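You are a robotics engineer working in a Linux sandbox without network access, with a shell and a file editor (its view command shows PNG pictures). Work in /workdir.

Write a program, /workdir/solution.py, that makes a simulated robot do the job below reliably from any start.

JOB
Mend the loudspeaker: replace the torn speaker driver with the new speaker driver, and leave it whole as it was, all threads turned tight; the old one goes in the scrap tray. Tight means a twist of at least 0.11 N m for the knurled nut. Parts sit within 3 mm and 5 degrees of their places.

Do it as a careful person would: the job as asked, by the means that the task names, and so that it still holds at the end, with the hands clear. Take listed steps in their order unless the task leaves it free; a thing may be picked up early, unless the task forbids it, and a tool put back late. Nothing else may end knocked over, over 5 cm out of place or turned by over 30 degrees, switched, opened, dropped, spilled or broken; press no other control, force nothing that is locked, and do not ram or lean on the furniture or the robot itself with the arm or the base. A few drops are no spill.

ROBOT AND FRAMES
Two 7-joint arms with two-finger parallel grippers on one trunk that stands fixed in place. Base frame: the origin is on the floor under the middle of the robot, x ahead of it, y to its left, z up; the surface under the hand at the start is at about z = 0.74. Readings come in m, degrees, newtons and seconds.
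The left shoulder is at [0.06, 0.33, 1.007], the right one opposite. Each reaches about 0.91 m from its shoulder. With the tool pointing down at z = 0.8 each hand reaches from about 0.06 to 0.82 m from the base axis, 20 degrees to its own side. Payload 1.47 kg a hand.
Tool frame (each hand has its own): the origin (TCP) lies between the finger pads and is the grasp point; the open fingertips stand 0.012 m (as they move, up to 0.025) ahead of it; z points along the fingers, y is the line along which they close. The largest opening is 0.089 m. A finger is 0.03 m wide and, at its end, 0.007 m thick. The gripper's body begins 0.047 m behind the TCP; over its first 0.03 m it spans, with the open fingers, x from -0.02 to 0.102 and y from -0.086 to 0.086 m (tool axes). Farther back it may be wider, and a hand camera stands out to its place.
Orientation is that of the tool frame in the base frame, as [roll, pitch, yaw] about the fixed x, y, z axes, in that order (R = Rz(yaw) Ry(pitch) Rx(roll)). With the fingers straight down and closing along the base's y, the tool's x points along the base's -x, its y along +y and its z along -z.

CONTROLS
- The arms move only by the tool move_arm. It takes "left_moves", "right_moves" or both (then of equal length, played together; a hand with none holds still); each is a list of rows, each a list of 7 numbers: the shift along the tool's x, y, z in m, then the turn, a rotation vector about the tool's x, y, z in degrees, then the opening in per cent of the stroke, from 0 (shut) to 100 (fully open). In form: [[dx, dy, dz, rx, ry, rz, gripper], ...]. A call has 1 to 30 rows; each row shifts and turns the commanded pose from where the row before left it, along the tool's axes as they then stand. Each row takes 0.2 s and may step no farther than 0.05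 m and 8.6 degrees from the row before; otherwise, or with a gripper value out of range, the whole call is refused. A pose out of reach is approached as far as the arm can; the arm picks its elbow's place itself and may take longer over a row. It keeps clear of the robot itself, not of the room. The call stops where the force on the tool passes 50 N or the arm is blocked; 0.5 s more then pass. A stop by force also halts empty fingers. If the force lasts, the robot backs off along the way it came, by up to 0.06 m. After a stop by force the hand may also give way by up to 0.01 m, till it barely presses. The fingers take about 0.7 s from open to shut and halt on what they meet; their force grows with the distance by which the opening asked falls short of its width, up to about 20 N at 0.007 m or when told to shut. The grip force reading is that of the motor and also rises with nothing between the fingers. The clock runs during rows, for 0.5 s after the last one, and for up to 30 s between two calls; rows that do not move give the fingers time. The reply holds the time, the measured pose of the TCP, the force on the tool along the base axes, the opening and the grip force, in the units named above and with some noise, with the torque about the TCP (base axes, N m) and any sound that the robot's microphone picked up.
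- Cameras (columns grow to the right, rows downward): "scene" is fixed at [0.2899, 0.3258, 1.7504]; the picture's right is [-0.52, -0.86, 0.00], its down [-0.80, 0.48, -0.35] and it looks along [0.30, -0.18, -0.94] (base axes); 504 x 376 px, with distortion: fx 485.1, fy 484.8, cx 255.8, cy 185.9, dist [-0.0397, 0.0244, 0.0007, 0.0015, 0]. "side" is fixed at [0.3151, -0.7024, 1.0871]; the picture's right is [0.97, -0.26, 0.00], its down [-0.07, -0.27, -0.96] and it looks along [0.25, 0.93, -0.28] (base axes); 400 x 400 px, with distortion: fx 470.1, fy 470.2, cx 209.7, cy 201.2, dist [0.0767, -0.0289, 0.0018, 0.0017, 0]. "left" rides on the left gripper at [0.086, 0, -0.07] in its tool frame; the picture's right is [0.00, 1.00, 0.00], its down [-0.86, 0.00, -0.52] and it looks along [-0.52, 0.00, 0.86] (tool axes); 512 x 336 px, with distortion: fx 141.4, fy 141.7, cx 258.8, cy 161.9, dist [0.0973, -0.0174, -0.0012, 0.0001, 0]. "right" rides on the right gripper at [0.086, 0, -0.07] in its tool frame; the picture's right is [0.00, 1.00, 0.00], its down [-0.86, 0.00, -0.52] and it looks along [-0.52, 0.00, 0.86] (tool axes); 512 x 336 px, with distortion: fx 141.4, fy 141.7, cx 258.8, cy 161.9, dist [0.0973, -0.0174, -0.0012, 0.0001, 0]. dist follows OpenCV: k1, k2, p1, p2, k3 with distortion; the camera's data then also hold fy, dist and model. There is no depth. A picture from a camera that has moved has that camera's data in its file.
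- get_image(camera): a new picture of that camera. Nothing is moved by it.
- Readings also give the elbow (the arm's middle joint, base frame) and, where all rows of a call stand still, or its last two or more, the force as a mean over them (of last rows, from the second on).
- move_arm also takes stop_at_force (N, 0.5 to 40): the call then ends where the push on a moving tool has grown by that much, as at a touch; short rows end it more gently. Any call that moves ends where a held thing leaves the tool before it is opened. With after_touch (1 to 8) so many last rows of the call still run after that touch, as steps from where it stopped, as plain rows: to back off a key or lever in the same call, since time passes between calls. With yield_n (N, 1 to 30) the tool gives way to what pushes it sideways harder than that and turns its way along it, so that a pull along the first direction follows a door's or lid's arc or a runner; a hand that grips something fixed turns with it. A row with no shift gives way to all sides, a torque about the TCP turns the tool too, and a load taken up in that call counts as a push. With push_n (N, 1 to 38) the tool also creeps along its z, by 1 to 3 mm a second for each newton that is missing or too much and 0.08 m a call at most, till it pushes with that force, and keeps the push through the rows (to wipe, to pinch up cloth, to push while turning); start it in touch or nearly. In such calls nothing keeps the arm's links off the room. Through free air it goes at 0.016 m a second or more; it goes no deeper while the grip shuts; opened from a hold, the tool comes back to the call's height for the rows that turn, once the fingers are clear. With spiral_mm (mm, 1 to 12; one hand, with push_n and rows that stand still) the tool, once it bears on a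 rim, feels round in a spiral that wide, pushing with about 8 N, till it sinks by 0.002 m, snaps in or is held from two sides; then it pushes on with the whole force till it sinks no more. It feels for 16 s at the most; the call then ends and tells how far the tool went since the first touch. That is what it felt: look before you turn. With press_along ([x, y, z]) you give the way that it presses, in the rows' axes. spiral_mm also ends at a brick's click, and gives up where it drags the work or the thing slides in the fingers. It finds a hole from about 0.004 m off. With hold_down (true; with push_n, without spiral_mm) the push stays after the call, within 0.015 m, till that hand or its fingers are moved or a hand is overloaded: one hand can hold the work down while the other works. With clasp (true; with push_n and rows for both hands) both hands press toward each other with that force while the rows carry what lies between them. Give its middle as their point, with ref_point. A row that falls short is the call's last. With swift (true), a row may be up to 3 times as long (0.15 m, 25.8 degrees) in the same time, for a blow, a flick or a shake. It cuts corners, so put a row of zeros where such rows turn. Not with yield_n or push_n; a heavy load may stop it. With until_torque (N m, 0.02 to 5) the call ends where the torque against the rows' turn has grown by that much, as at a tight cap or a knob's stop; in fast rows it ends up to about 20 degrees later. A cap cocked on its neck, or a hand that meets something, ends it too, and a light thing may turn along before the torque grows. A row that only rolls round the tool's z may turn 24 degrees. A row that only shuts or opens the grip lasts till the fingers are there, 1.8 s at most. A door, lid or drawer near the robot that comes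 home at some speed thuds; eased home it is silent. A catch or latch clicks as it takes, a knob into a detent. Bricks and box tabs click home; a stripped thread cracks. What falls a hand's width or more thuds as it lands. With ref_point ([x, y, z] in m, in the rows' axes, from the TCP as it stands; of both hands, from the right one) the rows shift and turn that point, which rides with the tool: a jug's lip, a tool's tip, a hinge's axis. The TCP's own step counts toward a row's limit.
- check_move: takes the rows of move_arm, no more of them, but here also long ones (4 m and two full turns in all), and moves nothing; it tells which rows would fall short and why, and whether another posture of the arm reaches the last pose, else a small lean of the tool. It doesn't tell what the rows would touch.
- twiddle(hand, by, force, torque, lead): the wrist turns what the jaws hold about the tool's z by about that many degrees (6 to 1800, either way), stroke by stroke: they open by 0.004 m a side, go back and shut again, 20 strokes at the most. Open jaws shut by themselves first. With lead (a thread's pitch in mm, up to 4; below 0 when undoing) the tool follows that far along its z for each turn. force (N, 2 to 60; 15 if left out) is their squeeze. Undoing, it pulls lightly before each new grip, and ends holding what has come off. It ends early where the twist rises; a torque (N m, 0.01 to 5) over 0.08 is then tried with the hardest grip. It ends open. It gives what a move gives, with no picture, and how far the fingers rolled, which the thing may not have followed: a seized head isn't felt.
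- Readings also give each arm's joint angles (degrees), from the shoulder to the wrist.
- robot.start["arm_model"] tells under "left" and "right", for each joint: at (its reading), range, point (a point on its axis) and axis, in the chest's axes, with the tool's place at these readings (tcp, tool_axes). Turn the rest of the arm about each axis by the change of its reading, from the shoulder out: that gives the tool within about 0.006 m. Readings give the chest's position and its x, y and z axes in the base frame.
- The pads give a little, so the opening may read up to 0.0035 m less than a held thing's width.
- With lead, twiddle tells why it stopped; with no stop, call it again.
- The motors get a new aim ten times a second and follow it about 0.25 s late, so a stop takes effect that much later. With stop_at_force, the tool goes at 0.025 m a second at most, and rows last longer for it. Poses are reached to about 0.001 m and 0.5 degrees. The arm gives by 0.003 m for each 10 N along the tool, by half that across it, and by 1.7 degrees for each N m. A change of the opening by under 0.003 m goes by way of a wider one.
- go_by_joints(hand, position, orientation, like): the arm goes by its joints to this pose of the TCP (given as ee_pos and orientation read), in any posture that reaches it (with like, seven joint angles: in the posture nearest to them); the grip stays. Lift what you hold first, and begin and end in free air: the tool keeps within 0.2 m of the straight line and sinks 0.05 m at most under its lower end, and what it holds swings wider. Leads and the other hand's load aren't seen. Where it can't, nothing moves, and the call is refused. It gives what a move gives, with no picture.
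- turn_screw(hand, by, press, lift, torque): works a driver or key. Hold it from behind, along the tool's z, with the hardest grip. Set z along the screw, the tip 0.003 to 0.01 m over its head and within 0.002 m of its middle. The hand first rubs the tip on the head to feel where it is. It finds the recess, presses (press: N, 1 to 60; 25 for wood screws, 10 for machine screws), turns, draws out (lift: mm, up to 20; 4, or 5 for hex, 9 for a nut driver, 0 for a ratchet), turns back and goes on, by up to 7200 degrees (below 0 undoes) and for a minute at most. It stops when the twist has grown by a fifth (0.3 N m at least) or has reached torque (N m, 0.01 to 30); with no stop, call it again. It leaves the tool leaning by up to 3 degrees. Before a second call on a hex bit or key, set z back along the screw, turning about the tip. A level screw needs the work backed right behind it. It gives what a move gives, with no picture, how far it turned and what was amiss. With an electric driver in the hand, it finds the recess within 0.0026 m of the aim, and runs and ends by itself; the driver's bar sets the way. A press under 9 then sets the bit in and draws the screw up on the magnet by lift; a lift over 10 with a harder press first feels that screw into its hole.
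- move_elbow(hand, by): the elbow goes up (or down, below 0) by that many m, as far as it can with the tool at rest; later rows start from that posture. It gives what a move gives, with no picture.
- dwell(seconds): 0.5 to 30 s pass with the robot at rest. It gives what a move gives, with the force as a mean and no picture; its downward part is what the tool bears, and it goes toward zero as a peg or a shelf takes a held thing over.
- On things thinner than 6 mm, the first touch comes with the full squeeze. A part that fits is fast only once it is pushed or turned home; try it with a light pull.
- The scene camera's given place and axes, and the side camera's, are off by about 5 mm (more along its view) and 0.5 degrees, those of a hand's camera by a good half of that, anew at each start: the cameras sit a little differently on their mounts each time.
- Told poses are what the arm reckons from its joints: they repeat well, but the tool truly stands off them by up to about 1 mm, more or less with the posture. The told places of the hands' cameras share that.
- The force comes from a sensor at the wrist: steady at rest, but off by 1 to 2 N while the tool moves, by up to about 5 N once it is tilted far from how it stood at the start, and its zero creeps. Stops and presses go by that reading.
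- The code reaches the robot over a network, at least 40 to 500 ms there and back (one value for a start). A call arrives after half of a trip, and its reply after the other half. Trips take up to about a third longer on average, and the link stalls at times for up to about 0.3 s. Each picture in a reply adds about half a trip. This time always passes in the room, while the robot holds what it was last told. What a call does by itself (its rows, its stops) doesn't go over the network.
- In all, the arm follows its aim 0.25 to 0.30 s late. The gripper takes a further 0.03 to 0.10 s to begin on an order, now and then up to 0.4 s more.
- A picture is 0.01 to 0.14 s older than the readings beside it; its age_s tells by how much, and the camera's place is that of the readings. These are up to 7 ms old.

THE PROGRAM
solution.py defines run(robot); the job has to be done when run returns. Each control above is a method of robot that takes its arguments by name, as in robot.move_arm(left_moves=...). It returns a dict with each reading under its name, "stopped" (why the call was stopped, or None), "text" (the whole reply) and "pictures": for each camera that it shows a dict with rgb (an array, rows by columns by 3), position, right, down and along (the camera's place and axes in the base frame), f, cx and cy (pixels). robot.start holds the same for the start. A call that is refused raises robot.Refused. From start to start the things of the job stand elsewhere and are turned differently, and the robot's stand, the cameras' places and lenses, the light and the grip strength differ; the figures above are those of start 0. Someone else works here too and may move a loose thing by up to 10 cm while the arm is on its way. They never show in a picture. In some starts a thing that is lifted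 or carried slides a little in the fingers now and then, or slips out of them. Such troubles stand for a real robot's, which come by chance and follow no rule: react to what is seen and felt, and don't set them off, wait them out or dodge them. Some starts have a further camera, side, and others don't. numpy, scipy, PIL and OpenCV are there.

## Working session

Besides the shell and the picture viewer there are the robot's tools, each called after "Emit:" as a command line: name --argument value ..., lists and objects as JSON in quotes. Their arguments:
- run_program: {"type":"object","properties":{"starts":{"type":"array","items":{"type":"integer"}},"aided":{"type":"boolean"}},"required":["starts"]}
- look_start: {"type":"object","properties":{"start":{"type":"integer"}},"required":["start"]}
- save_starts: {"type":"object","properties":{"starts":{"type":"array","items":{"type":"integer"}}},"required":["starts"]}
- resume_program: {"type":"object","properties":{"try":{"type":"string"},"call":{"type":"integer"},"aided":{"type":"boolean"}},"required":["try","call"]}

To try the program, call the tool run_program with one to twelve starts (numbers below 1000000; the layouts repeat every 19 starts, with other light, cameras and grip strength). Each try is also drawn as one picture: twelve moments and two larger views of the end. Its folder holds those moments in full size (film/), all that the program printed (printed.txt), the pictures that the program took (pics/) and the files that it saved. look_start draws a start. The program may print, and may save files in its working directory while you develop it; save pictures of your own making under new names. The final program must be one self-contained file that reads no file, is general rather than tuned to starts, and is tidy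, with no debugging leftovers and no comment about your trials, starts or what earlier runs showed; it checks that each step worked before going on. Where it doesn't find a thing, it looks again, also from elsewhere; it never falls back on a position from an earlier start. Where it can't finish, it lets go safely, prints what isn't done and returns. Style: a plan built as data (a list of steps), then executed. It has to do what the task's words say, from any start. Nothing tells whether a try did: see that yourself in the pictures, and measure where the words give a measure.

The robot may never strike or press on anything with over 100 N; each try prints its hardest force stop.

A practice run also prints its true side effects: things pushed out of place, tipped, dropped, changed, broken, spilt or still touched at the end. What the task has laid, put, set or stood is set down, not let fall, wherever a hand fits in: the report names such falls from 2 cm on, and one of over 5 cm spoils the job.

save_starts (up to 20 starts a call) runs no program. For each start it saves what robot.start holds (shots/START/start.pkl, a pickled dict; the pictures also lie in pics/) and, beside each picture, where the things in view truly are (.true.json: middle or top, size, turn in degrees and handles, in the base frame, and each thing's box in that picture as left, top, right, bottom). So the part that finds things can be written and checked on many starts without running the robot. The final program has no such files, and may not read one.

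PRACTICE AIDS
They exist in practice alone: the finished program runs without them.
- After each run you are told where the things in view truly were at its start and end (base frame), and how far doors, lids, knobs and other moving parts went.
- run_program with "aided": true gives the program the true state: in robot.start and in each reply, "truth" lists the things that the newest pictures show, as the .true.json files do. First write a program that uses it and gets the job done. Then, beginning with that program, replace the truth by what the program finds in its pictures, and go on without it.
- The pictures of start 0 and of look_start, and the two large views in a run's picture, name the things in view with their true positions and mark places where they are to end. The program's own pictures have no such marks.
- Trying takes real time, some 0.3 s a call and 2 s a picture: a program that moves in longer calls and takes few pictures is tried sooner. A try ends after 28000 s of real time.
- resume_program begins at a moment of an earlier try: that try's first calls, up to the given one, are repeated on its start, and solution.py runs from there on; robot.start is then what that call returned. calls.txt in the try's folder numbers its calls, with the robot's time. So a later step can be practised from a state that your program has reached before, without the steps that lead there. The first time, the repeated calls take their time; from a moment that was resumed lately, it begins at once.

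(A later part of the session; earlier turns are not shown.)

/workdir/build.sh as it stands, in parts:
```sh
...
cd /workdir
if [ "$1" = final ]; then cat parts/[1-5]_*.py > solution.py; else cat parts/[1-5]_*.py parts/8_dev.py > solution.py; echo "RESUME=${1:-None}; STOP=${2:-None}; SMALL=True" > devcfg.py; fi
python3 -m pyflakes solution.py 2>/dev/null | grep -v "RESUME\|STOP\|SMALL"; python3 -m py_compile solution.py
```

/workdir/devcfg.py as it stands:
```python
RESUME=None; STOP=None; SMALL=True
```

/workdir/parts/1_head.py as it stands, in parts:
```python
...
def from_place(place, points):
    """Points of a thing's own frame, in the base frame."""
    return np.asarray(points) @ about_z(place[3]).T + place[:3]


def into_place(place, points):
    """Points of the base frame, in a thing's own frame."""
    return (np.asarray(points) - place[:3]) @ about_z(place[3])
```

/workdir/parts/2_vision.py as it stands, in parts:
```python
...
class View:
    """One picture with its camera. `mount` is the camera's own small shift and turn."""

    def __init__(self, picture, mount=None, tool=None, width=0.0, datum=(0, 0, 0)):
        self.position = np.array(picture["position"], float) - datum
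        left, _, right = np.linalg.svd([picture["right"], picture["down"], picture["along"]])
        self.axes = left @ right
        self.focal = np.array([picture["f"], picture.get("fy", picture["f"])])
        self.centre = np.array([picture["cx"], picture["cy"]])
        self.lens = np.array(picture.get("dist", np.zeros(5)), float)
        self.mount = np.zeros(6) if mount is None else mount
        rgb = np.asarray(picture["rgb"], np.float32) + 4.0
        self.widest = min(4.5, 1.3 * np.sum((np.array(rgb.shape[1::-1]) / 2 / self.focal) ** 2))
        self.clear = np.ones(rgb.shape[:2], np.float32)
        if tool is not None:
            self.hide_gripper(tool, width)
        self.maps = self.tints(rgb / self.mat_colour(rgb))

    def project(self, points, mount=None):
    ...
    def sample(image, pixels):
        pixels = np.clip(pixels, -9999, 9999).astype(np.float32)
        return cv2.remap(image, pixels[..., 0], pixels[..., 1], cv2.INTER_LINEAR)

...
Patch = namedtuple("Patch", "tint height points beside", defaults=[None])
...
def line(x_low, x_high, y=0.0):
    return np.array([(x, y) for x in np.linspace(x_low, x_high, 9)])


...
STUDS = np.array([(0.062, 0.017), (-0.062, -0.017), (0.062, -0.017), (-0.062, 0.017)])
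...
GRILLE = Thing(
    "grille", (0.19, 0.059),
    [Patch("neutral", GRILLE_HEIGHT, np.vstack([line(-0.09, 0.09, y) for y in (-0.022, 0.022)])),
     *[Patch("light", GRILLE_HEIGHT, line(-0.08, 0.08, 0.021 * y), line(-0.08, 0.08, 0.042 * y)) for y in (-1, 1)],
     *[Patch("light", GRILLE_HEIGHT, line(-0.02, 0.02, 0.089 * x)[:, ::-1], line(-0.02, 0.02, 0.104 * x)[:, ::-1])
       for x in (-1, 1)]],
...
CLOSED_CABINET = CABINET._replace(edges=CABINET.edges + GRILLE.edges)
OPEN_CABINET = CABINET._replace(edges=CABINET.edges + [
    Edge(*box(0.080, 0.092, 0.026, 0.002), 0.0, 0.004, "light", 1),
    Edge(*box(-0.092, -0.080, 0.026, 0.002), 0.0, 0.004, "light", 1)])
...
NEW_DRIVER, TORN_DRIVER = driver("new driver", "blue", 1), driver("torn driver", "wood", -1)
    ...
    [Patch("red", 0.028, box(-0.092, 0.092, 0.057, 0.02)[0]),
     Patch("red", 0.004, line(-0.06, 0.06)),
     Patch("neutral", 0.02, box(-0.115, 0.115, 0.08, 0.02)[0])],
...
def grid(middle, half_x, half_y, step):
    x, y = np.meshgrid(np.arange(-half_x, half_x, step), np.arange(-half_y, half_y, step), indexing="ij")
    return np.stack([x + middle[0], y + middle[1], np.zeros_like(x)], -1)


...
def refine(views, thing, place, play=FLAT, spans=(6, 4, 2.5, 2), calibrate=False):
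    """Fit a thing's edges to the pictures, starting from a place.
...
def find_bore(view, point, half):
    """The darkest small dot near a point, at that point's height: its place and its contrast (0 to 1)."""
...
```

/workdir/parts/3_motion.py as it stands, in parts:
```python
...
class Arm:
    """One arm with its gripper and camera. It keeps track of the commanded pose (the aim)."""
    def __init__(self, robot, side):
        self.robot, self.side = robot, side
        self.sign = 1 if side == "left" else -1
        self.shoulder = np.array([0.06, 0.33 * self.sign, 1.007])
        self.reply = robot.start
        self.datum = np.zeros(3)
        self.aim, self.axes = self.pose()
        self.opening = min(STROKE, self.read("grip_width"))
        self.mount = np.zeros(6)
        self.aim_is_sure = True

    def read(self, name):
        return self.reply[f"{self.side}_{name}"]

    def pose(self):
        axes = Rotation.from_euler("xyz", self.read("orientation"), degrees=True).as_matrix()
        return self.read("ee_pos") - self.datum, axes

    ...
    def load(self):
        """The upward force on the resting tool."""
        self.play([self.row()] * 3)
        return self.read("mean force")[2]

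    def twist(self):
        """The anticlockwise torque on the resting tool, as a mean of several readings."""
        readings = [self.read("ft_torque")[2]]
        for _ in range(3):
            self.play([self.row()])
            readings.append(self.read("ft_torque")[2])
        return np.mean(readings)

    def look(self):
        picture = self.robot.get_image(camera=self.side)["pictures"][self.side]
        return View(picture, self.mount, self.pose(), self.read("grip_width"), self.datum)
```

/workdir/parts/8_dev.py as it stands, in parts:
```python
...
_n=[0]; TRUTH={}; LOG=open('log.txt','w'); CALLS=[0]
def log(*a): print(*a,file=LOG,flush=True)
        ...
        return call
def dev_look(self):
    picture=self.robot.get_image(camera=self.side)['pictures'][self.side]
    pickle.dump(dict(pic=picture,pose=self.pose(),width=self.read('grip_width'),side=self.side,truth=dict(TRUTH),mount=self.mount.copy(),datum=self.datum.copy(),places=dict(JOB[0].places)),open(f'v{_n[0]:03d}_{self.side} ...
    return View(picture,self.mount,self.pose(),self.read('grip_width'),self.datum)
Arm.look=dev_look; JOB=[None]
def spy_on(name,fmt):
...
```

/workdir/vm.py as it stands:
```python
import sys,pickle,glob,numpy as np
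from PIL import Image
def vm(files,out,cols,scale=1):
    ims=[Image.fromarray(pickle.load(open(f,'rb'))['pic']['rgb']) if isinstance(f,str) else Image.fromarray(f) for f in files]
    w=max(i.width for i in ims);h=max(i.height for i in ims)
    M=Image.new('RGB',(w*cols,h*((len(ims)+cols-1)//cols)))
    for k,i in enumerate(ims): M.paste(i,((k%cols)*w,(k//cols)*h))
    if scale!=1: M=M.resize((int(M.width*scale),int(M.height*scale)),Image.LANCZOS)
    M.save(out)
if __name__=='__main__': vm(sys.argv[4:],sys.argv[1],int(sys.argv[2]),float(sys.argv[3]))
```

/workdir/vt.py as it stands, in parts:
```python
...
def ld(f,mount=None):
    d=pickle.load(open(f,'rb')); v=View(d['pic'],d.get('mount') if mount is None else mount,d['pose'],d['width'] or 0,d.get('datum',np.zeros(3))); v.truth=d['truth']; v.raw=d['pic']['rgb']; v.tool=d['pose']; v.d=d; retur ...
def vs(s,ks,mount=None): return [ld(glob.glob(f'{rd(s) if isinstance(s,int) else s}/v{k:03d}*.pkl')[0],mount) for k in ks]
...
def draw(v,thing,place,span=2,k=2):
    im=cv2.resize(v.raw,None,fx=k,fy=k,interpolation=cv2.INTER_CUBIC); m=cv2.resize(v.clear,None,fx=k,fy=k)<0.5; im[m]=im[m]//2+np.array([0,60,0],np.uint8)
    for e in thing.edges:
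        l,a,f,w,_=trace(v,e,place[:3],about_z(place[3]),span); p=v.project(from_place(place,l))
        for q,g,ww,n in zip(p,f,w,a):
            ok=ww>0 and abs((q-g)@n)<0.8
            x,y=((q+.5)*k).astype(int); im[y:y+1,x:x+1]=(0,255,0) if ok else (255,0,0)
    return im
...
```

```bash
cd /workdir && cat > t10.py <<'E'
from vt import *
np.set_printoptions(precision=2,suppress=True)
for run in sys.argv[1:]:
    print('==',run)
    for f in sorted(glob.glob(f'runs/{run}/v*_left.pkl'))[:18]:
        d=pickle.load(open(f,'rb')); p,A=d['pose']; pic=d['pic']
        C=np.array([pic['right'],pic['down'],pic['along']])@A
        print(f[-12:-9],np.round(np.degrees(np.arctan2(A[1,0],A[0,0]))),1000*(np.array(pic['position'])-d['datum']-p)@A,np.round(C[0]*100,2),np.round(C[2]*100,2))
E
python3 t10.py 024_start8
```

```text
== 024_start8
002 -90.0 [ 87.52   0.1  -70.85] [  0.03 100.     0.09] [-51.66  -0.06  85.63]
003 -90.0 [ 87.6    0.23 -70.8 ] [ -0.08 100.     0.12] [-51.66  -0.14  85.62]
005 27.0 [ 84.98   1.08 -69.35] [ -0.14 100.     0.07] [-51.77  -0.13  85.56]
006 -145.0 [ 87.5   -1.23 -71.  ] [ -0.02 100.     0.1 ] [-51.9   -0.08  85.48]
007 -60.0 [ 87.29   1.01 -70.6 ] [ -0.06 100.     0.07] [-51.51  -0.1   85.72]
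008 39.0 [ 85.23   1.14 -70.85] [ -0.06 100.    -0.2 ] [-51.66   0.15  85.62]
009 125.0 [ 85.14  -1.05 -71.25] [ -0.05 100.    -0.03] [-51.85  -0.    85.51]
010 27.0 [ 85.62   1.07 -70.36] [  0.11 100.    -0.15] [-51.71   0.18  85.6 ]
011 -63.0 [ 87.81   0.9  -71.31] [ -0.   100.     0.06] [-51.57  -0.05  85.68]
012 -63.0 [ 87.35   0.88 -70.65] [ -0.07 100.01   0.09] [-51.65  -0.12  85.63]
013 -145.0 [ 87.6   -1.17 -70.9 ] [ -0.08 100.     0.04] [-51.81  -0.07  85.54]
014 -59.0 [ 87.07   0.67 -70.4 ] [ -0.03 100.    -0.09] [-51.55   0.06  85.69]
015 40.0 [ 85.27   0.35 -70.65] [  0.14 100.    -0.12] [-51.63   0.17  85.64]
016 125.0 [ 85.09  -1.07 -70.7 ] [-0.04 99.99 -0.08] [-51.84   0.05  85.52]
017 -158.0 [ 87.32  -0.99 -70.75] [ -0.   100.     0.06] [-51.81  -0.06  85.53]
018 -149.0 [ 87.3   -1.18 -70.8 ] [ -0.04 100.    -0.03] [-51.66   0.01  85.62]
019 -160.0 [ 87.47  -1.41 -70.55] [ -0.03 100.     0.12] [-51.74  -0.12  85.57]
020 -147.0 [ 86.67  -0.81 -71.  ] [-0.01 99.99  0.1 ] [-51.8   -0.09  85.53]
```

```bash
cd /workdir && cat > t9.py <<'E'
from vt import *
import vt
np.set_printoptions(precision=4,suppress=True)
def ld2(f):
    d=pickle.load(open(f,'rb')); p,A=d['pose']; pic=dict(d['pic'])
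    pic['position']=p+A@(0.086,0,-0.07); pic['right']=A@(0,1,0); pic['down']=A@(-0.856,0,-0.517); pic['along']=A@(-0.517,0,0.856)
    v=View(pic,None,d['pose'],d['width']); v.d=d; v.truth=d['truth']; v.tool=d['pose']; return v
for run in sys.argv[1:]:
    print('==',run)
    L=open(f'runs/{run}/log.txt').read().split('\n')
    ks=[int(l.split()[2]) for l in L if ' PIC ' in l and 'calibrate' in l]
    V=[ld2(f'runs/{run}/v{k:03d}_left.pkl') for k in ks]; m=np.zeros(6)
    for v in V: v.mount=m
    t=V[-1].truth; c=t['loudspeaker cabinet'][0]; print(c['centre'],c['yaw'],[n['centre'] for n in t['knurled nut']],t['torn speaker driver'][0]['centre'],V[0].d['datum'])
    p=V[-1].d['places']['cabinet']; print('old',p)
    f=refine(V[:4],CLOSED_CABINET,p,spans=(8,6,4,2.5,2,2),calibrate=True); print(f,m)
    f=refine(V[4:],OPEN_CABINET,p,spans=(8,6,4,2.5,2,2),calibrate=True); print(f,m)
    for v in V[4:]:
        g=refine([v],OPEN_CABINET,f.place,spans=(3,2,2))
        print(v.tool[0],g.place,round(g.share,2),[np.round(1000*(find_bore(v,from_place(f.place,(*s,0.020)),0.004)[0]-from_place(f.place,(*s,0.02)))[:2],1) for s in STUDS], round(v.d['pic'].get('age_s',0),2))
    print([from_place(f.place,(*s,0)) for s in STUDS])
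E
python3 t9.py 024_start0 024_start3 024_start8 020_start10; python3 t10.py 024_start3 | head -12; python3 t10.py 024_start0 | head -12
```

```text
== 024_start0
[0.588, 0.153, 0.783] -124.0 [[0.626, 0.241, 0.826], [0.655, 0.222, 0.826], [0.557, 0.138, 0.826], [0.585, 0.119, 0.826]] [0.606, 0.18, 0.806] [0.     0.     0.0003]
old [   0.6049    0.1808    0.815  -124.3705]
Fit(place=array([   0.6056,    0.1803,    0.815 , -124.4166]), tilt=np.float64(8.537736462515939e-07), share=np.float64(0.7132056679795373)) [-0.0037 -0.003   0.0039  0.0044 -0.0029 -0.0008]
Fit(place=array([   0.6055,    0.1802,    0.815 , -124.6352]), tilt=np.float64(8.537736462515939e-07), share=np.float64(0.8722393460807579)) [-0.0043 -0.0033  0.0032  0.0041 -0.0002 -0.0045]
[0.6046 0.1808 0.89  ] [   0.6053    0.1802    0.815  -124.5609] 0.92 [array([-0.1, -0.5]), array([0.1, 0.6]), array([-0.1, -0.4]), array([0.4, 0.4])] 0.1
[0.5774 0.1404 0.8901] [   0.6056    0.1805    0.815  -124.6226] 0.95 [array([-0. , -0.1]), array([-4., -4.]), array([-0.1,  0.1]), array([-2.2, -5.8])] 0.11
[0.633  0.2221 0.8899] [   0.6051    0.1794    0.815  -124.6558] 0.82 [array([-0.7, -1.4]), array([-0.3, -0.5]), array([-0.7, -1.2]), array([ 0. , -0.8])] 0.11
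[0.6047 0.1814 0.8903] [   0.6055    0.1802    0.815  -124.6584] 0.94 [array([-0.2, -0.4]), array([0.2, 0.2]), array([-0.3, -0.4]), array([0.3, 0.1])] 0.1
[array([0.5842, 0.1195, 0.815 ]), array([0.6267, 0.2409, 0.815 ]), array([0.5562, 0.1389, 0.815 ]), array([0.6547, 0.2216, 0.815 ])]
== 024_start3
[0.616, 0.158, 0.783] -132.0 [[0.666, 0.24, 0.826], [0.692, 0.217, 0.826], [0.584, 0.147, 0.826], [0.609, 0.125, 0.826]] [0.638, 0.182, 0.806] [0.     0.     0.0002]
old [   0.6373    0.1789    0.815  -132.2511]
Fit(place=array([   0.6368,    0.1798,    0.815 , -132.5147]), tilt=np.float64(4.829673078902934e-06), share=np.float64(0.7614121510673235)) [ 0.0001  0.001  -0.0004 -0.0039  0.0029 -0.0086]
Fit(place=array([   0.6366,    0.1802,    0.815 , -131.9308]), tilt=np.float64(1.4787793334710982e-06), share=np.float64(0.9436078251508144)) [ 0.0005  0.0027 -0.0008  0.0024 -0.0007 -0.0001]
[0.638  0.1788 0.8901] [   0.6365    0.1802    0.815  -131.8864] 0.91 [array([ 0. , -0.4]), array([0.4, 0.8]), array([-0.2, -0.2]), array([0.7, 0.5])] 0.05
[0.6037 0.1418 0.8897] [   0.6366    0.1802    0.815  -131.9851] 0.96 [array([ 0. , -0.1]), array([-4., -4.]), array([-0.3, -0. ]), array([0.7, 0.3])] 0.03
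[0.6702 0.2164 0.8895] [   0.6365    0.1801    0.815  -132.0026] 0.91 [array([-0.5, -0.7]), array([0.4, 0.3]), array([-0.7, -0.2]), array([0.5, 0.2])] 0.04
[0.6378 0.1789 0.8901] [   0.6366    0.1803    0.815  -131.8636] 0.97 [array([-0.3, -0.5]), array([0.3, 0.5]), array([-0.5, -0.5]), array([0.5, 0.3])] 0.04
[array([0.6078, 0.1227, 0.815 ]), array([0.6654, 0.2377, 0.815 ]), array([0.5825, 0.1455, 0.815 ]), array([0.6907, 0.215 , 0.815 ])]
== 024_start8
[0.587, 0.216, 0.783] -63.0 [[0.529, 0.291, 0.826], [0.559, 0.307, 0.826], [0.585, 0.181, 0.826], [0.616, 0.197, 0.826]] [0.572, 0.244, 0.806] [0.     0.     0.0011]
old [  0.5722   0.2414   0.815  -62.9571]
Fit(place=array([  0.5723,   0.2429,   0.815 , -62.776 ]), tilt=np.float64(5.263014220319208e-06), share=np.float64(0.8051243654491119)) [0.0011 0.0034 0.0019 0.     0.0016 0.0018]
Fit(place=array([  0.5723,   0.2428,   0.815 , -62.7869]), tilt=np.float64(1.392462677356116e-05), share=np.float64(0.909329411665557)) [0.0008 0.004  0.0011 0.0015 0.0034 0.0028]
[0.5725 0.241  0.8899] [  0.5723   0.2426   0.815  -62.5997] 0.96 [array([-2.4, -3.9]), array([-0.5,  0.1]), array([ 0.2, -0. ]), array([-2.1, -6.3])] 0.04
[0.5956 0.1966 0.8896] [  0.5723   0.2431   0.815  -62.8478] 0.89 [array([ 0. , -0.1]), array([-0.4,  0.6]), array([-0.1, -0.4]), array([-0.3,  1. ])] 0.02
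[0.549  0.2858 0.8895] [  0.5728   0.2421   0.815  -62.8721] 0.97 [array([ 0.7, -1.2]), array([ 0.3, -0.4]), array([-4., -4.]), array([ 0.4, -0.5])] 0.05
[0.5723 0.2407 0.8903] [  0.5722   0.243    0.815  -62.8629] 0.95 [array([0.2, 0.1]), array([-0.1,  0.7]), array([0.1, 0. ]), array([0. , 0.7])] 0.04
[array([0.6158, 0.1955, 0.815 ]), array([0.5289, 0.2902, 0.815 ]), array([0.5856, 0.1799, 0.815 ]), array([0.5591, 0.3058, 0.815 ])]
== 020_start10
[0.628, 0.125, 0.783] -82.0 [[0.598, 0.216, 0.826], [0.631, 0.221, 0.826], [0.615, 0.093, 0.826], [0.649, 0.098, 0.826]] [0.623, 0.157, 0.806] [0.     0.     0.0006]
old [  0.6224   0.1556   0.815  -82.1583]
Fit(place=array([  0.623 ,   0.1573,   0.815 , -82.009 ]), tilt=np.float64(8.537736462515939e-07), share=np.float64(0.7933199156603412)) [ 0.003  -0.0005  0.0017  0.0013  0.0024  0.0065]
Fit(place=array([  0.623 ,   0.1568,   0.815 , -81.8566]), tilt=np.float64(1.4787793334710982e-06), share=np.float64(0.9151611091747027)) [ 0.0034 -0.0005  0.0015  0.0008  0.001   0.0085]
[0.6226 0.155  0.89  ] [  0.6228   0.1567   0.815  -81.8175] 0.97 [array([ 0.1, -0.7]), array([-0.3,  0.3]), array([-0.2, -0.7]), array([-2.5, -2.6])] 0.11
[0.6296 0.1058 0.89  ] [  0.6231   0.1573   0.815  -81.8954] 0.88 [array([0.1, 0. ]), array([0.1, 0.9]), array([ 0.1, -0.1]), array([0.2, 0.9])] 0.11
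[0.6157 0.2046 0.8899] [  0.623    0.1567   0.815  -81.7704] 0.96 [array([ 0.3, -0.6]), array([-0.5,  0.1]), array([-4., -4.]), array([-0.,  0.])] 0.11
[0.6223 0.1555 0.8896] [  0.6231   0.1568   0.815  -81.9145] 0.96 [array([ 0.2, -0.8]), array([0.4, 0.2]), array([ 0. , -0.7]), array([0.5, 0.3])] 0.09
[array([0.6486, 0.0979, 0.815 ]), array([0.5974, 0.2158, 0.815 ]), array([0.615 , 0.0931, 0.815 ]), array([0.6311, 0.2206, 0.815 ])]
== 024_start3
002 -90.0 [ 87.15  -0.78 -70.9 ] [  0.02 100.     0.16] [-51.76  -0.13  85.56]
003 -90.0 [ 87.4   -1.02 -71.  ] [ -0.04 100.     0.06] [-51.62  -0.07  85.64]
005 -42.0 [ 87.95   0.59 -70.94] [  0.01 100.     0.06] [-51.7   -0.05  85.6 ]
006 -150.0 [ 86.19  -1.29 -71.05] [  0.08 100.     0.09] [-51.88  -0.04  85.49]
007 -64.0 [ 87.66  -0.39 -71.2 ] [  0.09 100.     0.07] [-51.59  -0.03  85.67]
008 34.0 [ 87.07   0.47 -70.95] [  0.14 100.    -0.08] [-51.5    0.13  85.72]
009 120.0 [ 84.84   0.16 -70.7 ] [ -0.03 100.    -0.16] [-51.76   0.12  85.57]
010 -42.0 [ 88.15   0.42 -70.75] [  0.02 100.     0.1 ] [-51.7   -0.08  85.6 ]
011 48.0 [ 85.7    1.19 -70.65] [ -0.02 100.    -0.19] [-51.63   0.16  85.64]
012 48.0 [ 85.67   1.6  -70.95] [ -0.12 100.    -0.16] [-51.61   0.07  85.65]
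013 -150.0 [ 86.3   -1.62 -70.95] [-0.01 99.99  0.1 ] [-51.75  -0.1   85.57]
== 024_start0
002 -90.0 [ 85.38   0.08 -70.45] [  0.17 100.     0.04] [-51.68   0.06  85.6 ]
003 -90.0 [ 85.08   0.07 -70.85] [  0.15 100.    -0.03] [-51.68   0.11  85.61]
005 -35.0 [ 85.36  -0.59 -71.4 ] [  0.07 100.01   0.17] [-51.48  -0.11  85.73]
006 -150.0 [ 84.81   1.64 -70.59] [  0.11 100.     0.14] [-51.63  -0.07  85.64]
007 -65.0 [ 86.06  -0.09 -71.25] [  0.08 100.01  -0.06] [-51.62   0.08  85.64]
008 35.0 [ 86.57  -0.55 -70.4 ] [  0.09 100.    -0.05] [-51.7    0.09  85.6 ]
009 120.0 [ 87.03  -0.03 -70.7 ] [ 0.19 99.99  0.07] [-51.71   0.04  85.6 ]
010 -34.0 [ 85.74  -0.3  -70.25] [  0.09 100.     0.05] [-51.79   0.    85.55]
011 56.0 [ 86.84  -0.82 -70.9 ] [ 0.12 99.99 -0.13] [-51.74   0.18  85.58]
012 56.0 [ 87.17  -1.35 -69.9 ] [  0.11 100.     0.1 ] [-51.74  -0.03  85.57]
013 -150.0 [ 86.     0.77 -70.5 ] [  0.04 100.    -0.1 ] [-51.77   0.11  85.56]
```

```bash
cd /workdir && cat > t11.py <<'E'
from vt import *
np.set_printoptions(precision=4,suppress=True)
V=vs('runs/024_start8',[44,45,46,47])
P=[(0.7479,0.312,0.74,111.7767),(0.7457,0.3114,0.74,110.122),(0.469,0.1899,0.8839,-61.7144),(0.5657,0.2416,0.8845,-61.3624)]
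for v in V: print(v.truth['speaker grille'],v.tool[0])
vm([draw(v,GRILLE,np.array(p)) for v,p in zip(V,P)],'my/a.png',2,0.8)
E
python3 t11.py
```

```text
[{'name': 'speaker grille', 'centre': [0.745, 0.314, 0.753], 'size': [0.19, 0.059, 0.026], 'yaw': 110.0, 'tilt': 0, 'foot_top_z': [0.74, 0.766]}] [0.7074 0.3012 0.9193]
[{'name': 'speaker grille', 'centre': [0.745, 0.314, 0.753], 'size': [0.19, 0.059, 0.026], 'yaw': 110.0, 'tilt': 0, 'foot_top_z': [0.74, 0.766]}] [0.7479 0.3119 0.8151]
[{'name': 'speaker grille', 'centre': [0.472, 0.188, 0.897], 'size': [0.19, 0.059, 0.026], 'yaw': -61.0, 'tilt': 0, 'foot_top_z': [0.884, 0.911]}] [0.4711 0.188  0.9098]
[{'name': 'speaker grille', 'centre': [0.568, 0.24, 0.898], 'size': [0.19, 0.059, 0.026], 'yaw': -61.0, 'tilt': 0, 'foot_top_z': [0.885, 0.911]}] [0.568  0.2401 0.9108]
```

View /workdir/my/a.png

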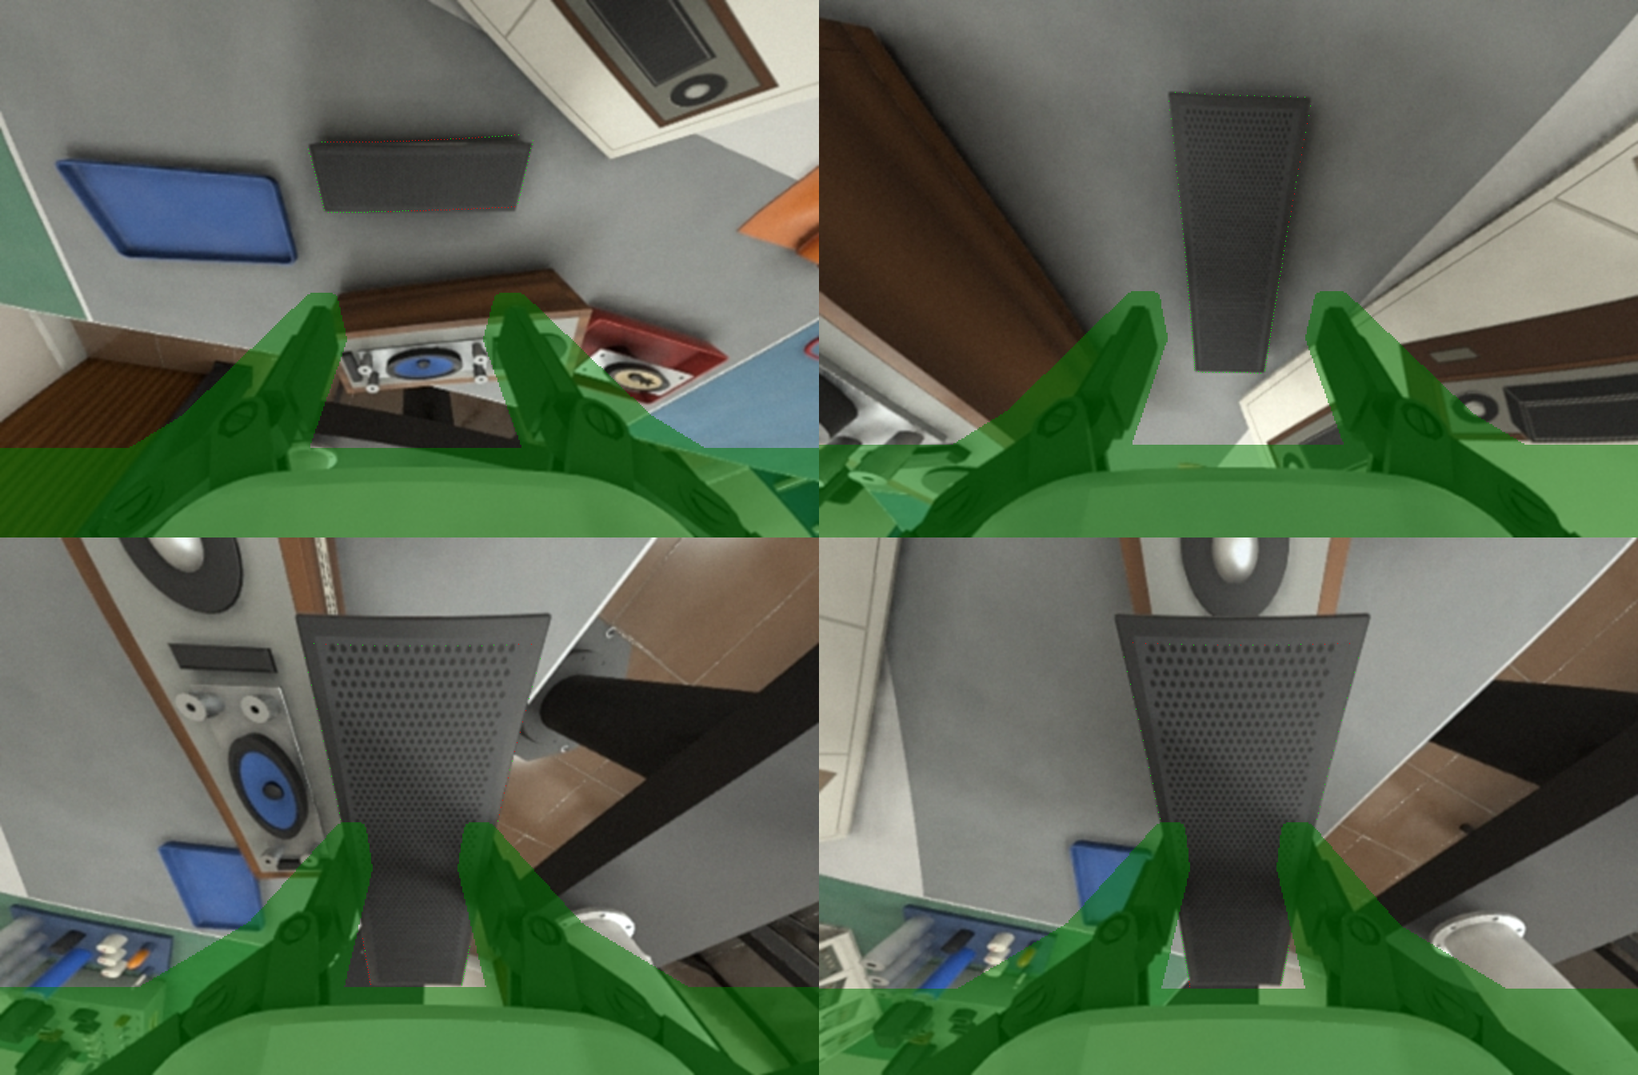

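```bash
cd /workdir && grep -n "PIC" runs/024_start8/log.txt | sed -n '21,32p' | cut -c1-150; grep -h "heard" runs/0{18,24}*/log.txt | cut -c1-260 | head -20; grep -n -B3 -A3 "snap" runs/018_start5/log.txt | cut -c1-220
```

```text
279:235 PIC 21 left glance<spot<scrap_torn_driver cabinet:[([0.587,0.215,0.783],-63.0,0)] new:[([0.587,0.535,0.765],-75.0,0)] nut:[([0.522,0.252,0.823
284:238 PIC 22 left glance<spot<take cabinet:[([0.587,0.215,0.783],-63.0,0)] new:[([0.587,0.535,0.765],-75.0,0)] nut:[([0.522,0.252,0.823],-66.0,0),([
289:241 PIC 23 left take<lift_out_torn_driver<scrap_torn_driver cabinet:[([0.587,0.215,0.783],-63.0,0)] new:[([0.587,0.535,0.765],-75.0,0)] nut:[([0.5
303:254 PIC 24 left glance<scrap_torn_driver<action cabinet:[([0.587,0.215,0.783],-63.0,0)] new:[([0.587,0.535,0.765],-75.0,0)] grille:[([0.745,0.314,
314:262 PIC 25 left glance<spot<take cabinet:[([0.587,0.215,0.783],-63.0,0)] new:[([0.587,0.535,0.765],-75.0,0)] nut:[([0.522,0.252,0.823],-66.0,0),([
319:265 PIC 26 left take<fit_new_driver<action cabinet:[([0.587,0.215,0.783],-63.0,0)] new:[([0.587,0.535,0.765],-75.0,0)] grille:[([0.745,0.314,0.753
329:274 PIC 27 left sight_held<carry_to_cabinet<fit_new_driver cabinet:[([0.587,0.215,0.783],-63.0,0)] new:[([0.476,0.19,0.883],118.0,1)] nut:[([0.522
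334:277 PIC 28 left sight_held<fit_new_driver<action cabinet:[([0.587,0.215,0.783],-63.0,0)] new:[([0.573,0.244,0.849],117.0,1)] nut:[([0.55,0.194,0.8
338:279 PIC 29 left sight_held<fit_new_driver<action cabinet:[([0.587,0.215,0.783],-63.0,0)] new:[([0.573,0.243,0.826],117.0,1)] nut:[([0.55,0.194,0.8
346:285 PIC 30 left over_cabinet<fit_new_driver<action cabinet:[([0.587,0.215,0.783],-63.0,0)] new:[([0.573,0.244,0.806],117.0,0)] nut:[([0.522,0.252,
353:289 PIC 31 left over_cabinet<fit_nut<action cabinet:[([0.587,0.215,0.783],-63.0,0)] new:[([0.573,0.244,0.806],117.0,0)] nut:[([0.522,0.252,0.823],
377:310 PIC 32 left over_cabinet<straddle_nut<run_nut_down cabinet:[([0.587,0.215,0.783],-63.0,0)] new:[([0.573,0.244,0.806],117.0,0)] nut:[([0.522,0.
600 1275.7 l lower<fit_grille<action {'stop_at_force': 6.0} [0.5907, 0.2234, 0.8419] [179.9, -0.3, 78.2] F [-0.5, 0.3, -3.2] w 0.0589 27.7  row 4 TOUCH ['heard: snap']
47 73.0 l rise<take<remove_grille  [0.6048, 0.1805, 0.8564] [-179.7, 0.3, 55.6] F [0.1, 0.3, -0.7] T 0.0 w 0.0588 19.2  ['heard: pop']
45 62.7 l rise<take<remove_grille  [0.6375, 0.1784, 0.8565] [-179.8, 0.1, 48.0] F [0.1, -0.3, -0.7] T 0.01 w 0.0592 27.9  ['heard: pop']
44 62.6 l rise<take<remove_grille  [0.5723, 0.2403, 0.8571] [-179.9, 0.1, -63.0] F [0.1, 0.1, -0.8] T 0.0 w 0.0592 27.9  ['heard: pop']
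209-     refine grille [   0.5926    0.223     0.8858 -101.8335] tilt 0.2 share 0.71 n 57
210-598 1271.5 l glide<bring_over_seat<fit_grille  [0.5905, 0.2228, 0.8679] [-179.9, -0.1, 78.4] F [-0.4, -0.1, -0.4] w 0.0589 27.8  
211-599 1274.1 l lower<fit_grille<action {'stop_at_force': 3.0} [0.5905, 0.2231, 0.8468] [-179.8, -0.1, 78.4] F [-0.3, -0.2, -0.1] w 0.0589 27.4  
212:600 1275.7 l lower<fit_grille<action {'stop_at_force': 6.0} [0.5907, 0.2234, 0.8419] [179.9, -0.3, 78.2] F [-0.5, 0.3, -3.2] w 0.0589 27.7  row 4 TOUCH ['heard: snap']
213-601 1277.6 l fingers<let_go<fit_grille  [0.5908, 0.2233, 0.8421] [179.9, -0.3, 78.2] F [-0.57, 0.16, 0.16] w 0.0753 0.0  
214-602 1278.9 l rise<let_go<fit_grille  [0.5906, 0.2221, 0.8944] [180.0, 0.0, 78.8] F [-0.2, -0.1, 0.0] w 0.0753 0.1  
215-===== 22 take the hands away after call 602
```

```bash
cd /workdir && python3 - <<'E'
from vt import *
ims=[]
for run,ks in(('024_start8',[24,25,29]),('024_start0',[27,28,32])):
    for v in vs('runs/'+run,ks):
        t=v.truth['new speaker driver'][0]; c=np.array(t['centre']); 
        place=np.array([*c[:2],t['foot_top_z'][1]-0.009,t['yaw']]); print(t)
        g=grid((0,0),0.085,0.045,0.0003); P=from_place(place,g)
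        ims.append(np.ascontiguousarray(View.sample(v.raw,v.project(P)).transpose(1,0,2)))
vm(ims,'my/a.png',3,0.9)
E
```

```text
{'name': 'new speaker driver', 'centre': [0.587, 0.535, 0.765], 'size': [0.144, 0.052, 0.043], 'yaw': -75.0, 'tilt': 0, 'foot_top_z': [0.744, 0.787]}
{'name': 'new speaker driver', 'centre': [0.587, 0.535, 0.765], 'size': [0.144, 0.052, 0.043], 'yaw': -75.0, 'tilt': 0, 'foot_top_z': [0.744, 0.787]}
{'name': 'new speaker driver', 'centre': [0.573, 0.243, 0.826], 'size': [0.144, 0.052, 0.043], 'yaw': 117.0, 'tilt': 1, 'foot_top_z': [0.804, 0.849]}
{'name': 'new speaker driver', 'centre': [0.548, 0.477, 0.765], 'size': [0.144, 0.052, 0.043], 'yaw': 170.0, 'tilt': 0, 'foot_top_z': [0.744, 0.787]}
{'name': 'new speaker driver', 'centre': [0.548, 0.477, 0.765], 'size': [0.144, 0.052, 0.043], 'yaw': 170.0, 'tilt': 0, 'foot_top_z': [0.744, 0.787]}
{'name': 'new speaker driver', 'centre': [0.606, 0.18, 0.806], 'size': [0.144, 0.052, 0.043], 'yaw': -124.0, 'tilt': 0, 'foot_top_z': [0.785, 0.828]}
```

View /workdir/my/a.png

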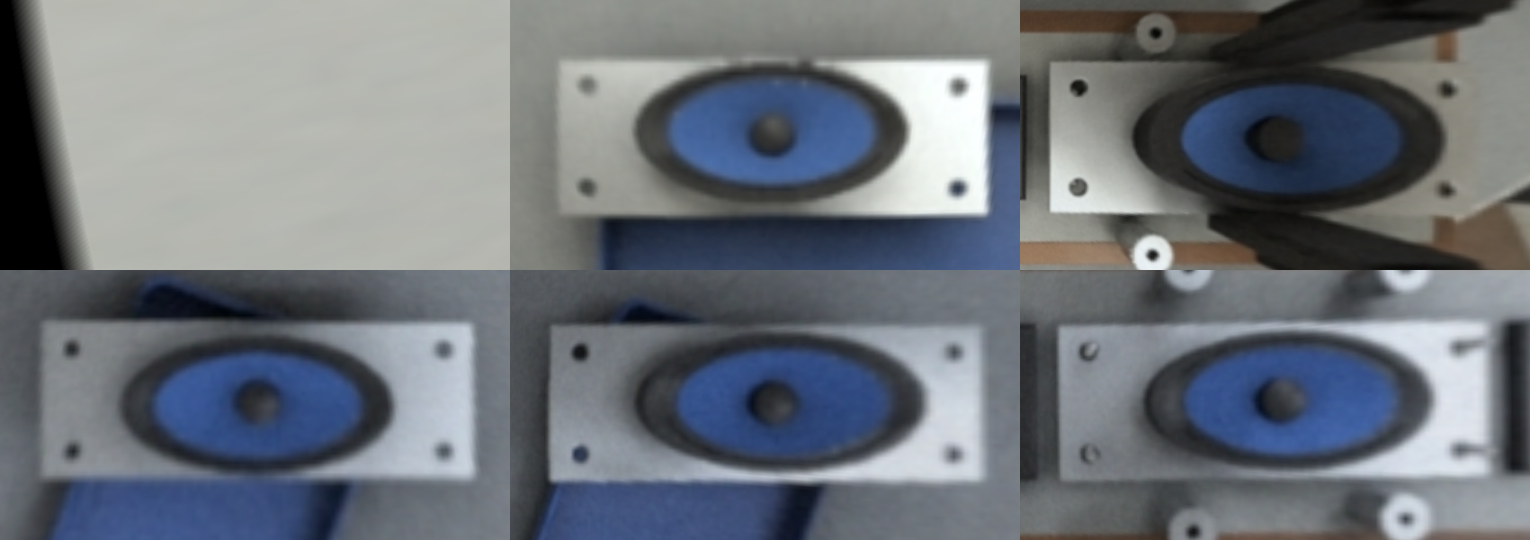

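```bash
cd /workdir && cp -r parts parts_bak1 && python3 - <<'E'
import re
def sub(f,a,b,n=1):
    s=open(f).read(); assert s.count(a)>=1,(f,a); open(f,'w').write(s.replace(a,b) if n==0 else s.replace(a,b,n))
V='parts/2_vision.py'; M='parts/3_motion.py'; J='parts/4_job.py'; D='parts/8_dev.py'
sub(V,'''tool=None, width=0.0, datum=(0, 0, 0)):
        self.position = np.array(picture["position"], float) - datum''','''tool=None, width=0.0):
        self.position = np.array(picture["position"], float)''')
sub(V,'Patch("red", 0.004, line(-0.06, 0.06)),','Patch("red", 0.004, np.vstack([line(-0.07, 0.07, y) for y in (-0.042, 0.042)])),')
sub(M,'''        self.mount = np.zeros(6)
        self.aim_is_sure = True
''','''        camera = robot.start["pictures"][side]
        self.eye = (np.array(camera["position"]) - self.aim) @ self.axes
        self.eye_axes = {name: np.array(camera[name]) @ self.axes for name in ("right", "down", "along")}
        self.mount = np.zeros(6)
        self.aim_is_sure = True
''')
sub(M,'''        picture = self.robot.get_image(camera=self.side)["pictures"][self.side]
        return View(picture, self.mount, self.pose(), self.read("grip_width"), self.datum)
''','''        """A picture, placed by the tool's own readings, so that what is seen and what is felt agree."""
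        self.reply = self.robot.get_image(camera=self.side)
        position, axes = self.pose()
        picture = dict(self.reply["pictures"][self.side], position=position + axes @ self.eye,
                       **{name: axes @ axis for name, axis in self.eye_axes.items()})
        return View(picture, self.mount, (position, axes), self.read("grip_width"))
''')
sub(M,'''    def twist(self):''','''    def heard(self, sound):
        return any(line.startswith("heard") and sound in line for line in self.reply["text"].splitlines())

    def twist(self):''')
sub(D,'''def dev_look(self):
    picture=self.robot.get_image(camera=self.side)['pictures'][self.side]
    pickle.dump(dict(pic=picture,pose=self.pose(),width=self.read('grip_width'),side=self.side,truth=dict(TRUTH),mount=self.mount.copy(),datum=self.datum.copy(),places=dict(JOB[0].places)),open(f'v{_n[0]:03d}_{self.side}.pkl','wb'))
    return View(picture,self.mount,self.pose(),self.read('grip_width'),self.datum)
''','''_look=Arm.look
def dev_look(self):
    v=_look(self); picture=dict(self.reply['pictures'][self.side],position=v.position,right=v.axes[0],down=v.axes[1],along=v.axes[2])
    pickle.dump(dict(pic=picture,pose=self.pose(),width=self.read('grip_width'),side=self.side,truth=dict(TRUTH),mount=self.mount.copy(),places=dict(JOB[0].places)),open(f'v{_n[0]:03d}_{self.side}.pkl','wb'))
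    return v
''')
sub('vt.py',"v=View(d['pic'],d.get('mount') if mount is None else mount,d['pose'],d['width'] or 0,d.get('datum',np.zeros(3)))","v=View(dict(d['pic'],position=np.array(d['pic']['position'])-d.get('datum',0)),d.get('mount') if mount is None else mount,d['pose'],d['width'] or 0)")
E
cat > t11.py <<'E'
from vt import *
np.set_printoptions(precision=4,suppress=True)
IN_HAND = (0.004, 0.001, 0.005, 0.005, 0.03, 0.03)
for run in sys.argv[1:]:
  L=open(f'runs/{run}/log.txt').read().split('\n')
  for i,l in enumerate(L):
    if ' PIC ' in l and 'sight_held' in l:
        v=vs('runs/'+run,[int(l.split()[2])])[0]; th=GRILLE if 'grille' in L[i+1] else NEW_DRIVER
        p,A=v.tool; yaw=np.degrees(np.arctan2(A[1,0],A[0,0])); tool=np.append(p,yaw)
        t=v.truth['speaker grille' if th is GRILLE else 'new speaker driver'][0]
        out=[]
        for dx,dz in((0,0),(-0.004,0),(0.004,0),(0,0.005),(0,-0.005)):
            g=np.append(from_place(tool,(dx,0,dz+(-0.0267 if th is GRILLE else -0.017))),yaw)
            for spans in ((9,6,4,2.5,2),(24,16,10,6,4,2.5,2)):
                f=refine([v],th,g,play=IN_HAND,spans=spans); o=1000*into_place(tool,f.place[:3]); out.append(f'{o[0]:.1f},{o[2]:.1f},t{f.tilt:.0f},{f.share:.2f}')
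        print(run,th.name,np.round(1000*into_place(tool,t['centre']),1),t['tilt']); print('   old',out[::2]); print('   new',out[1::2])
E
python3 t11.py 024_start8 024_start0 024_start3 018_start5 020_start10
```

```text
024_start8 new driver [  0.3   0.3 -26.4] 1
   old ['2.6,-17.3,t1,0.98', '2.6,-17.3,t1,0.98', '2.7,-17.3,t1,0.98', '2.6,-17.3,t1,0.98', '2.6,-17.3,t1,0.98']
   new ['2.6,-17.3,t1,0.98', '2.6,-17.3,t1,0.98', '2.7,-17.3,t1,0.98', '2.6,-17.3,t1,0.98', '2.6,-17.3,t1,0.98']
024_start8 new driver [  0.1   0.7 -26.1] 1
   old ['2.0,-17.5,t1,0.80', '2.0,-17.5,t1,0.80', '2.0,-17.5,t1,0.80', '2.0,-17.5,t1,0.80', '2.0,-17.6,t1,0.80']
   new ['2.0,-17.5,t1,0.80', '2.0,-17.5,t1,0.80', '2.0,-17.5,t1,0.80', '2.0,-17.5,t1,0.80', '2.0,-17.6,t1,0.80']
024_start8 new driver [  0.7   0.2 -26.8] 1
   old ['2.9,-17.3,t1,0.85', '2.9,-17.3,t1,0.84', '2.9,-17.3,t1,0.85', '2.9,-17.3,t1,0.84', '2.9,-17.3,t1,0.84']
   new ['2.9,-17.3,t1,0.84', '2.9,-17.3,t1,0.84', '2.9,-17.3,t1,0.85', '2.9,-17.3,t1,0.84', '2.9,-17.3,t1,0.85']
024_start8 grille [  0.4   0.8 -12.8] 0
   old ['-0.1,-25.9,t0,0.31', '-2.7,-25.9,t0,0.58', '2.8,-26.1,t0,0.79', '2.8,-26.0,t0,0.79', '-2.6,-26.0,t0,0.61']
   new ['2.8,-26.1,t0,0.79', '2.8,-26.0,t0,0.79', '2.8,-26.1,t0,0.79', '2.8,-26.0,t0,0.79', '2.8,-26.1,t0,0.79']
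024_start8 grille [  0.1  -0.  -12.8] 0
   old ['-2.4,-26.3,t0,0.72', '-4.9,-26.3,t0,0.80', '2.9,-26.3,t0,0.96', '2.9,-26.3,t0,0.96', '-2.4,-26.3,t0,0.72']
   new ['2.9,-26.3,t0,0.96', '2.9,-26.3,t0,0.96', '2.9,-26.3,t0,0.96', '2.9,-26.3,t0,0.96', '2.9,-26.3,t0,0.96']
024_start0 new driver [ -0.2  -0.4 -22.8] 0
   old ['-0.7,-13.5,t0,0.97', '-0.7,-13.5,t0,0.97', '-0.7,-13.5,t0,0.97', '-0.7,-13.5,t0,0.97', '-0.7,-13.5,t0,0.97']
   new ['-0.7,-13.5,t0,0.97', '-0.7,-13.5,t0,0.97', '-0.7,-13.5,t0,0.97', '-0.7,-13.5,t0,0.97', '-0.7,-13.5,t0,0.97']
024_start0 new driver [  0.6  -0.5 -22.5] 0
   old ['0.3,-13.3,t0,0.95', '0.3,-13.3,t0,0.95', '0.4,-13.3,t0,0.94', '0.4,-13.3,t0,0.94', '0.3,-13.3,t0,0.94']
   new ['0.3,-13.3,t0,0.95', '0.3,-13.3,t0,0.94', '0.4,-13.3,t0,0.94', '0.4,-13.3,t0,0.95', '0.3,-13.3,t0,0.95']
024_start0 new driver [ -0.1   0.1 -23.1] 0
   old ['0.2,-13.7,t0,0.97', '0.2,-13.7,t0,0.97', '0.3,-13.7,t0,0.97', '0.2,-13.7,t0,0.97', '0.2,-13.7,t0,0.97']
   new ['0.2,-13.7,t0,0.97', '0.2,-13.7,t0,0.97', '0.3,-13.7,t0,0.97', '0.2,-13.7,t0,0.97', '0.2,-13.7,t0,0.97']
024_start3 new driver [  0.    0.7 -27.1] 0
   old ['-2.6,-18.2,t0,0.94', '-2.6,-18.2,t0,0.94', '-2.6,-18.2,t0,0.94', '-2.6,-18.2,t0,0.95', '-2.6,-18.2,t0,0.93']
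   new ['-2.6,-18.2,t0,0.94', '-2.6,-18.2,t0,0.94', '-2.6,-18.2,t0,0.94', '-2.6,-18.2,t0,0.95', '-2.6,-18.2,t0,0.93']
024_start3 new driver [ -0.6   0.4 -26.6] 0
   old ['-2.8,-17.9,t0,0.92', '-2.8,-17.9,t0,0.92', '-2.8,-17.9,t0,0.93', '-2.8,-17.9,t0,0.92', '-2.8,-17.9,t0,0.92']
   new ['-2.8,-17.9,t0,0.92', '-2.8,-17.9,t0,0.92', '-2.8,-17.9,t0,0.92', '-2.8,-17.9,t0,0.92', '-2.8,-17.9,t0,0.92']
024_start3 new driver [ -0.4  -0.1 -26.5] 0
   old ['-2.8,-17.8,t0,0.97', '-2.8,-17.8,t0,0.98', '-2.8,-17.8,t0,0.97', '-2.8,-17.8,t0,0.97', '-2.8,-17.8,t0,0.98']
   new ['-2.8,-17.8,t0,0.97', '-2.8,-17.8,t0,0.98', '-2.8,-17.8,t0,0.97', '-2.8,-17.8,t0,0.97', '-2.8,-17.8,t0,0.98']
018_start5 grille [ -1.6   0.2 -12.7] 0
   old ['0.3,-25.7,t0,0.92', '-5.1,-25.7,t0,0.71', '2.4,-25.7,t0,0.47', '0.2,-25.7,t0,0.92', '0.3,-25.7,t0,0.92']
   new ['0.3,-25.7,t0,0.92', '0.2,-25.7,t0,0.92', '0.3,-25.7,t0,0.92', '0.2,-25.7,t0,0.92', '0.3,-25.7,t0,0.92']
018_start5 grille [ -2.2   0.5 -11.9] 0
   old ['-0.4,-24.0,t0,0.77', '-5.6,-23.9,t0,0.52', '1.6,-23.9,t0,0.50', '-0.4,-24.0,t0,0.77', '-0.4,-24.1,t0,0.76']
   new ['-0.4,-24.0,t0,0.77', '-0.4,-24.0,t0,0.77', '-0.4,-24.1,t0,0.77', '-0.4,-24.0,t0,0.77', '-0.4,-24.1,t0,0.76']
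020_start10 new driver [ -2.    0.5 -27.4] 0
   old ['-0.7,-17.6,t0,0.79', '-0.7,-17.6,t0,0.79', '-0.7,-17.6,t0,0.79', '-0.7,-17.6,t0,0.79', '-0.7,-17.6,t0,0.79']
   new ['-0.7,-17.6,t0,0.79', '-0.7,-17.6,t0,0.79', '-0.7,-17.6,t0,0.79', '-0.7,-17.6,t0,0.79', '-0.7,-17.6,t0,0.79']
020_start10 new driver [ -1.5   0.5 -26.8] 0
   old ['-0.9,-17.6,t1,0.90', '-0.9,-17.6,t1,0.90', '-0.9,-17.6,t0,0.91', '-0.9,-17.5,t1,0.89', '-0.9,-17.6,t0,0.91']
   new ['-0.9,-17.6,t1,0.89', '-0.9,-17.6,t1,0.89', '-0.9,-17.5,t0,0.91', '-0.9,-17.5,t1,0.89', '-0.9,-17.6,t0,0.91']
020_start10 new driver [ -1.7   0.9 -26.9] 0
   old ['-0.8,-17.4,t0,0.98', '-0.8,-17.4,t0,0.98', '-0.8,-17.4,t0,0.98', '-0.8,-17.3,t0,0.98', '-0.8,-17.4,t0,0.98']
   new ['-0.8,-17.4,t0,0.98', '-0.8,-17.4,t0,0.98', '-0.8,-17.4,t0,0.98', '-0.8,-17.3,t0,0.98', '-0.8,-17.4,t0,0.98']
```

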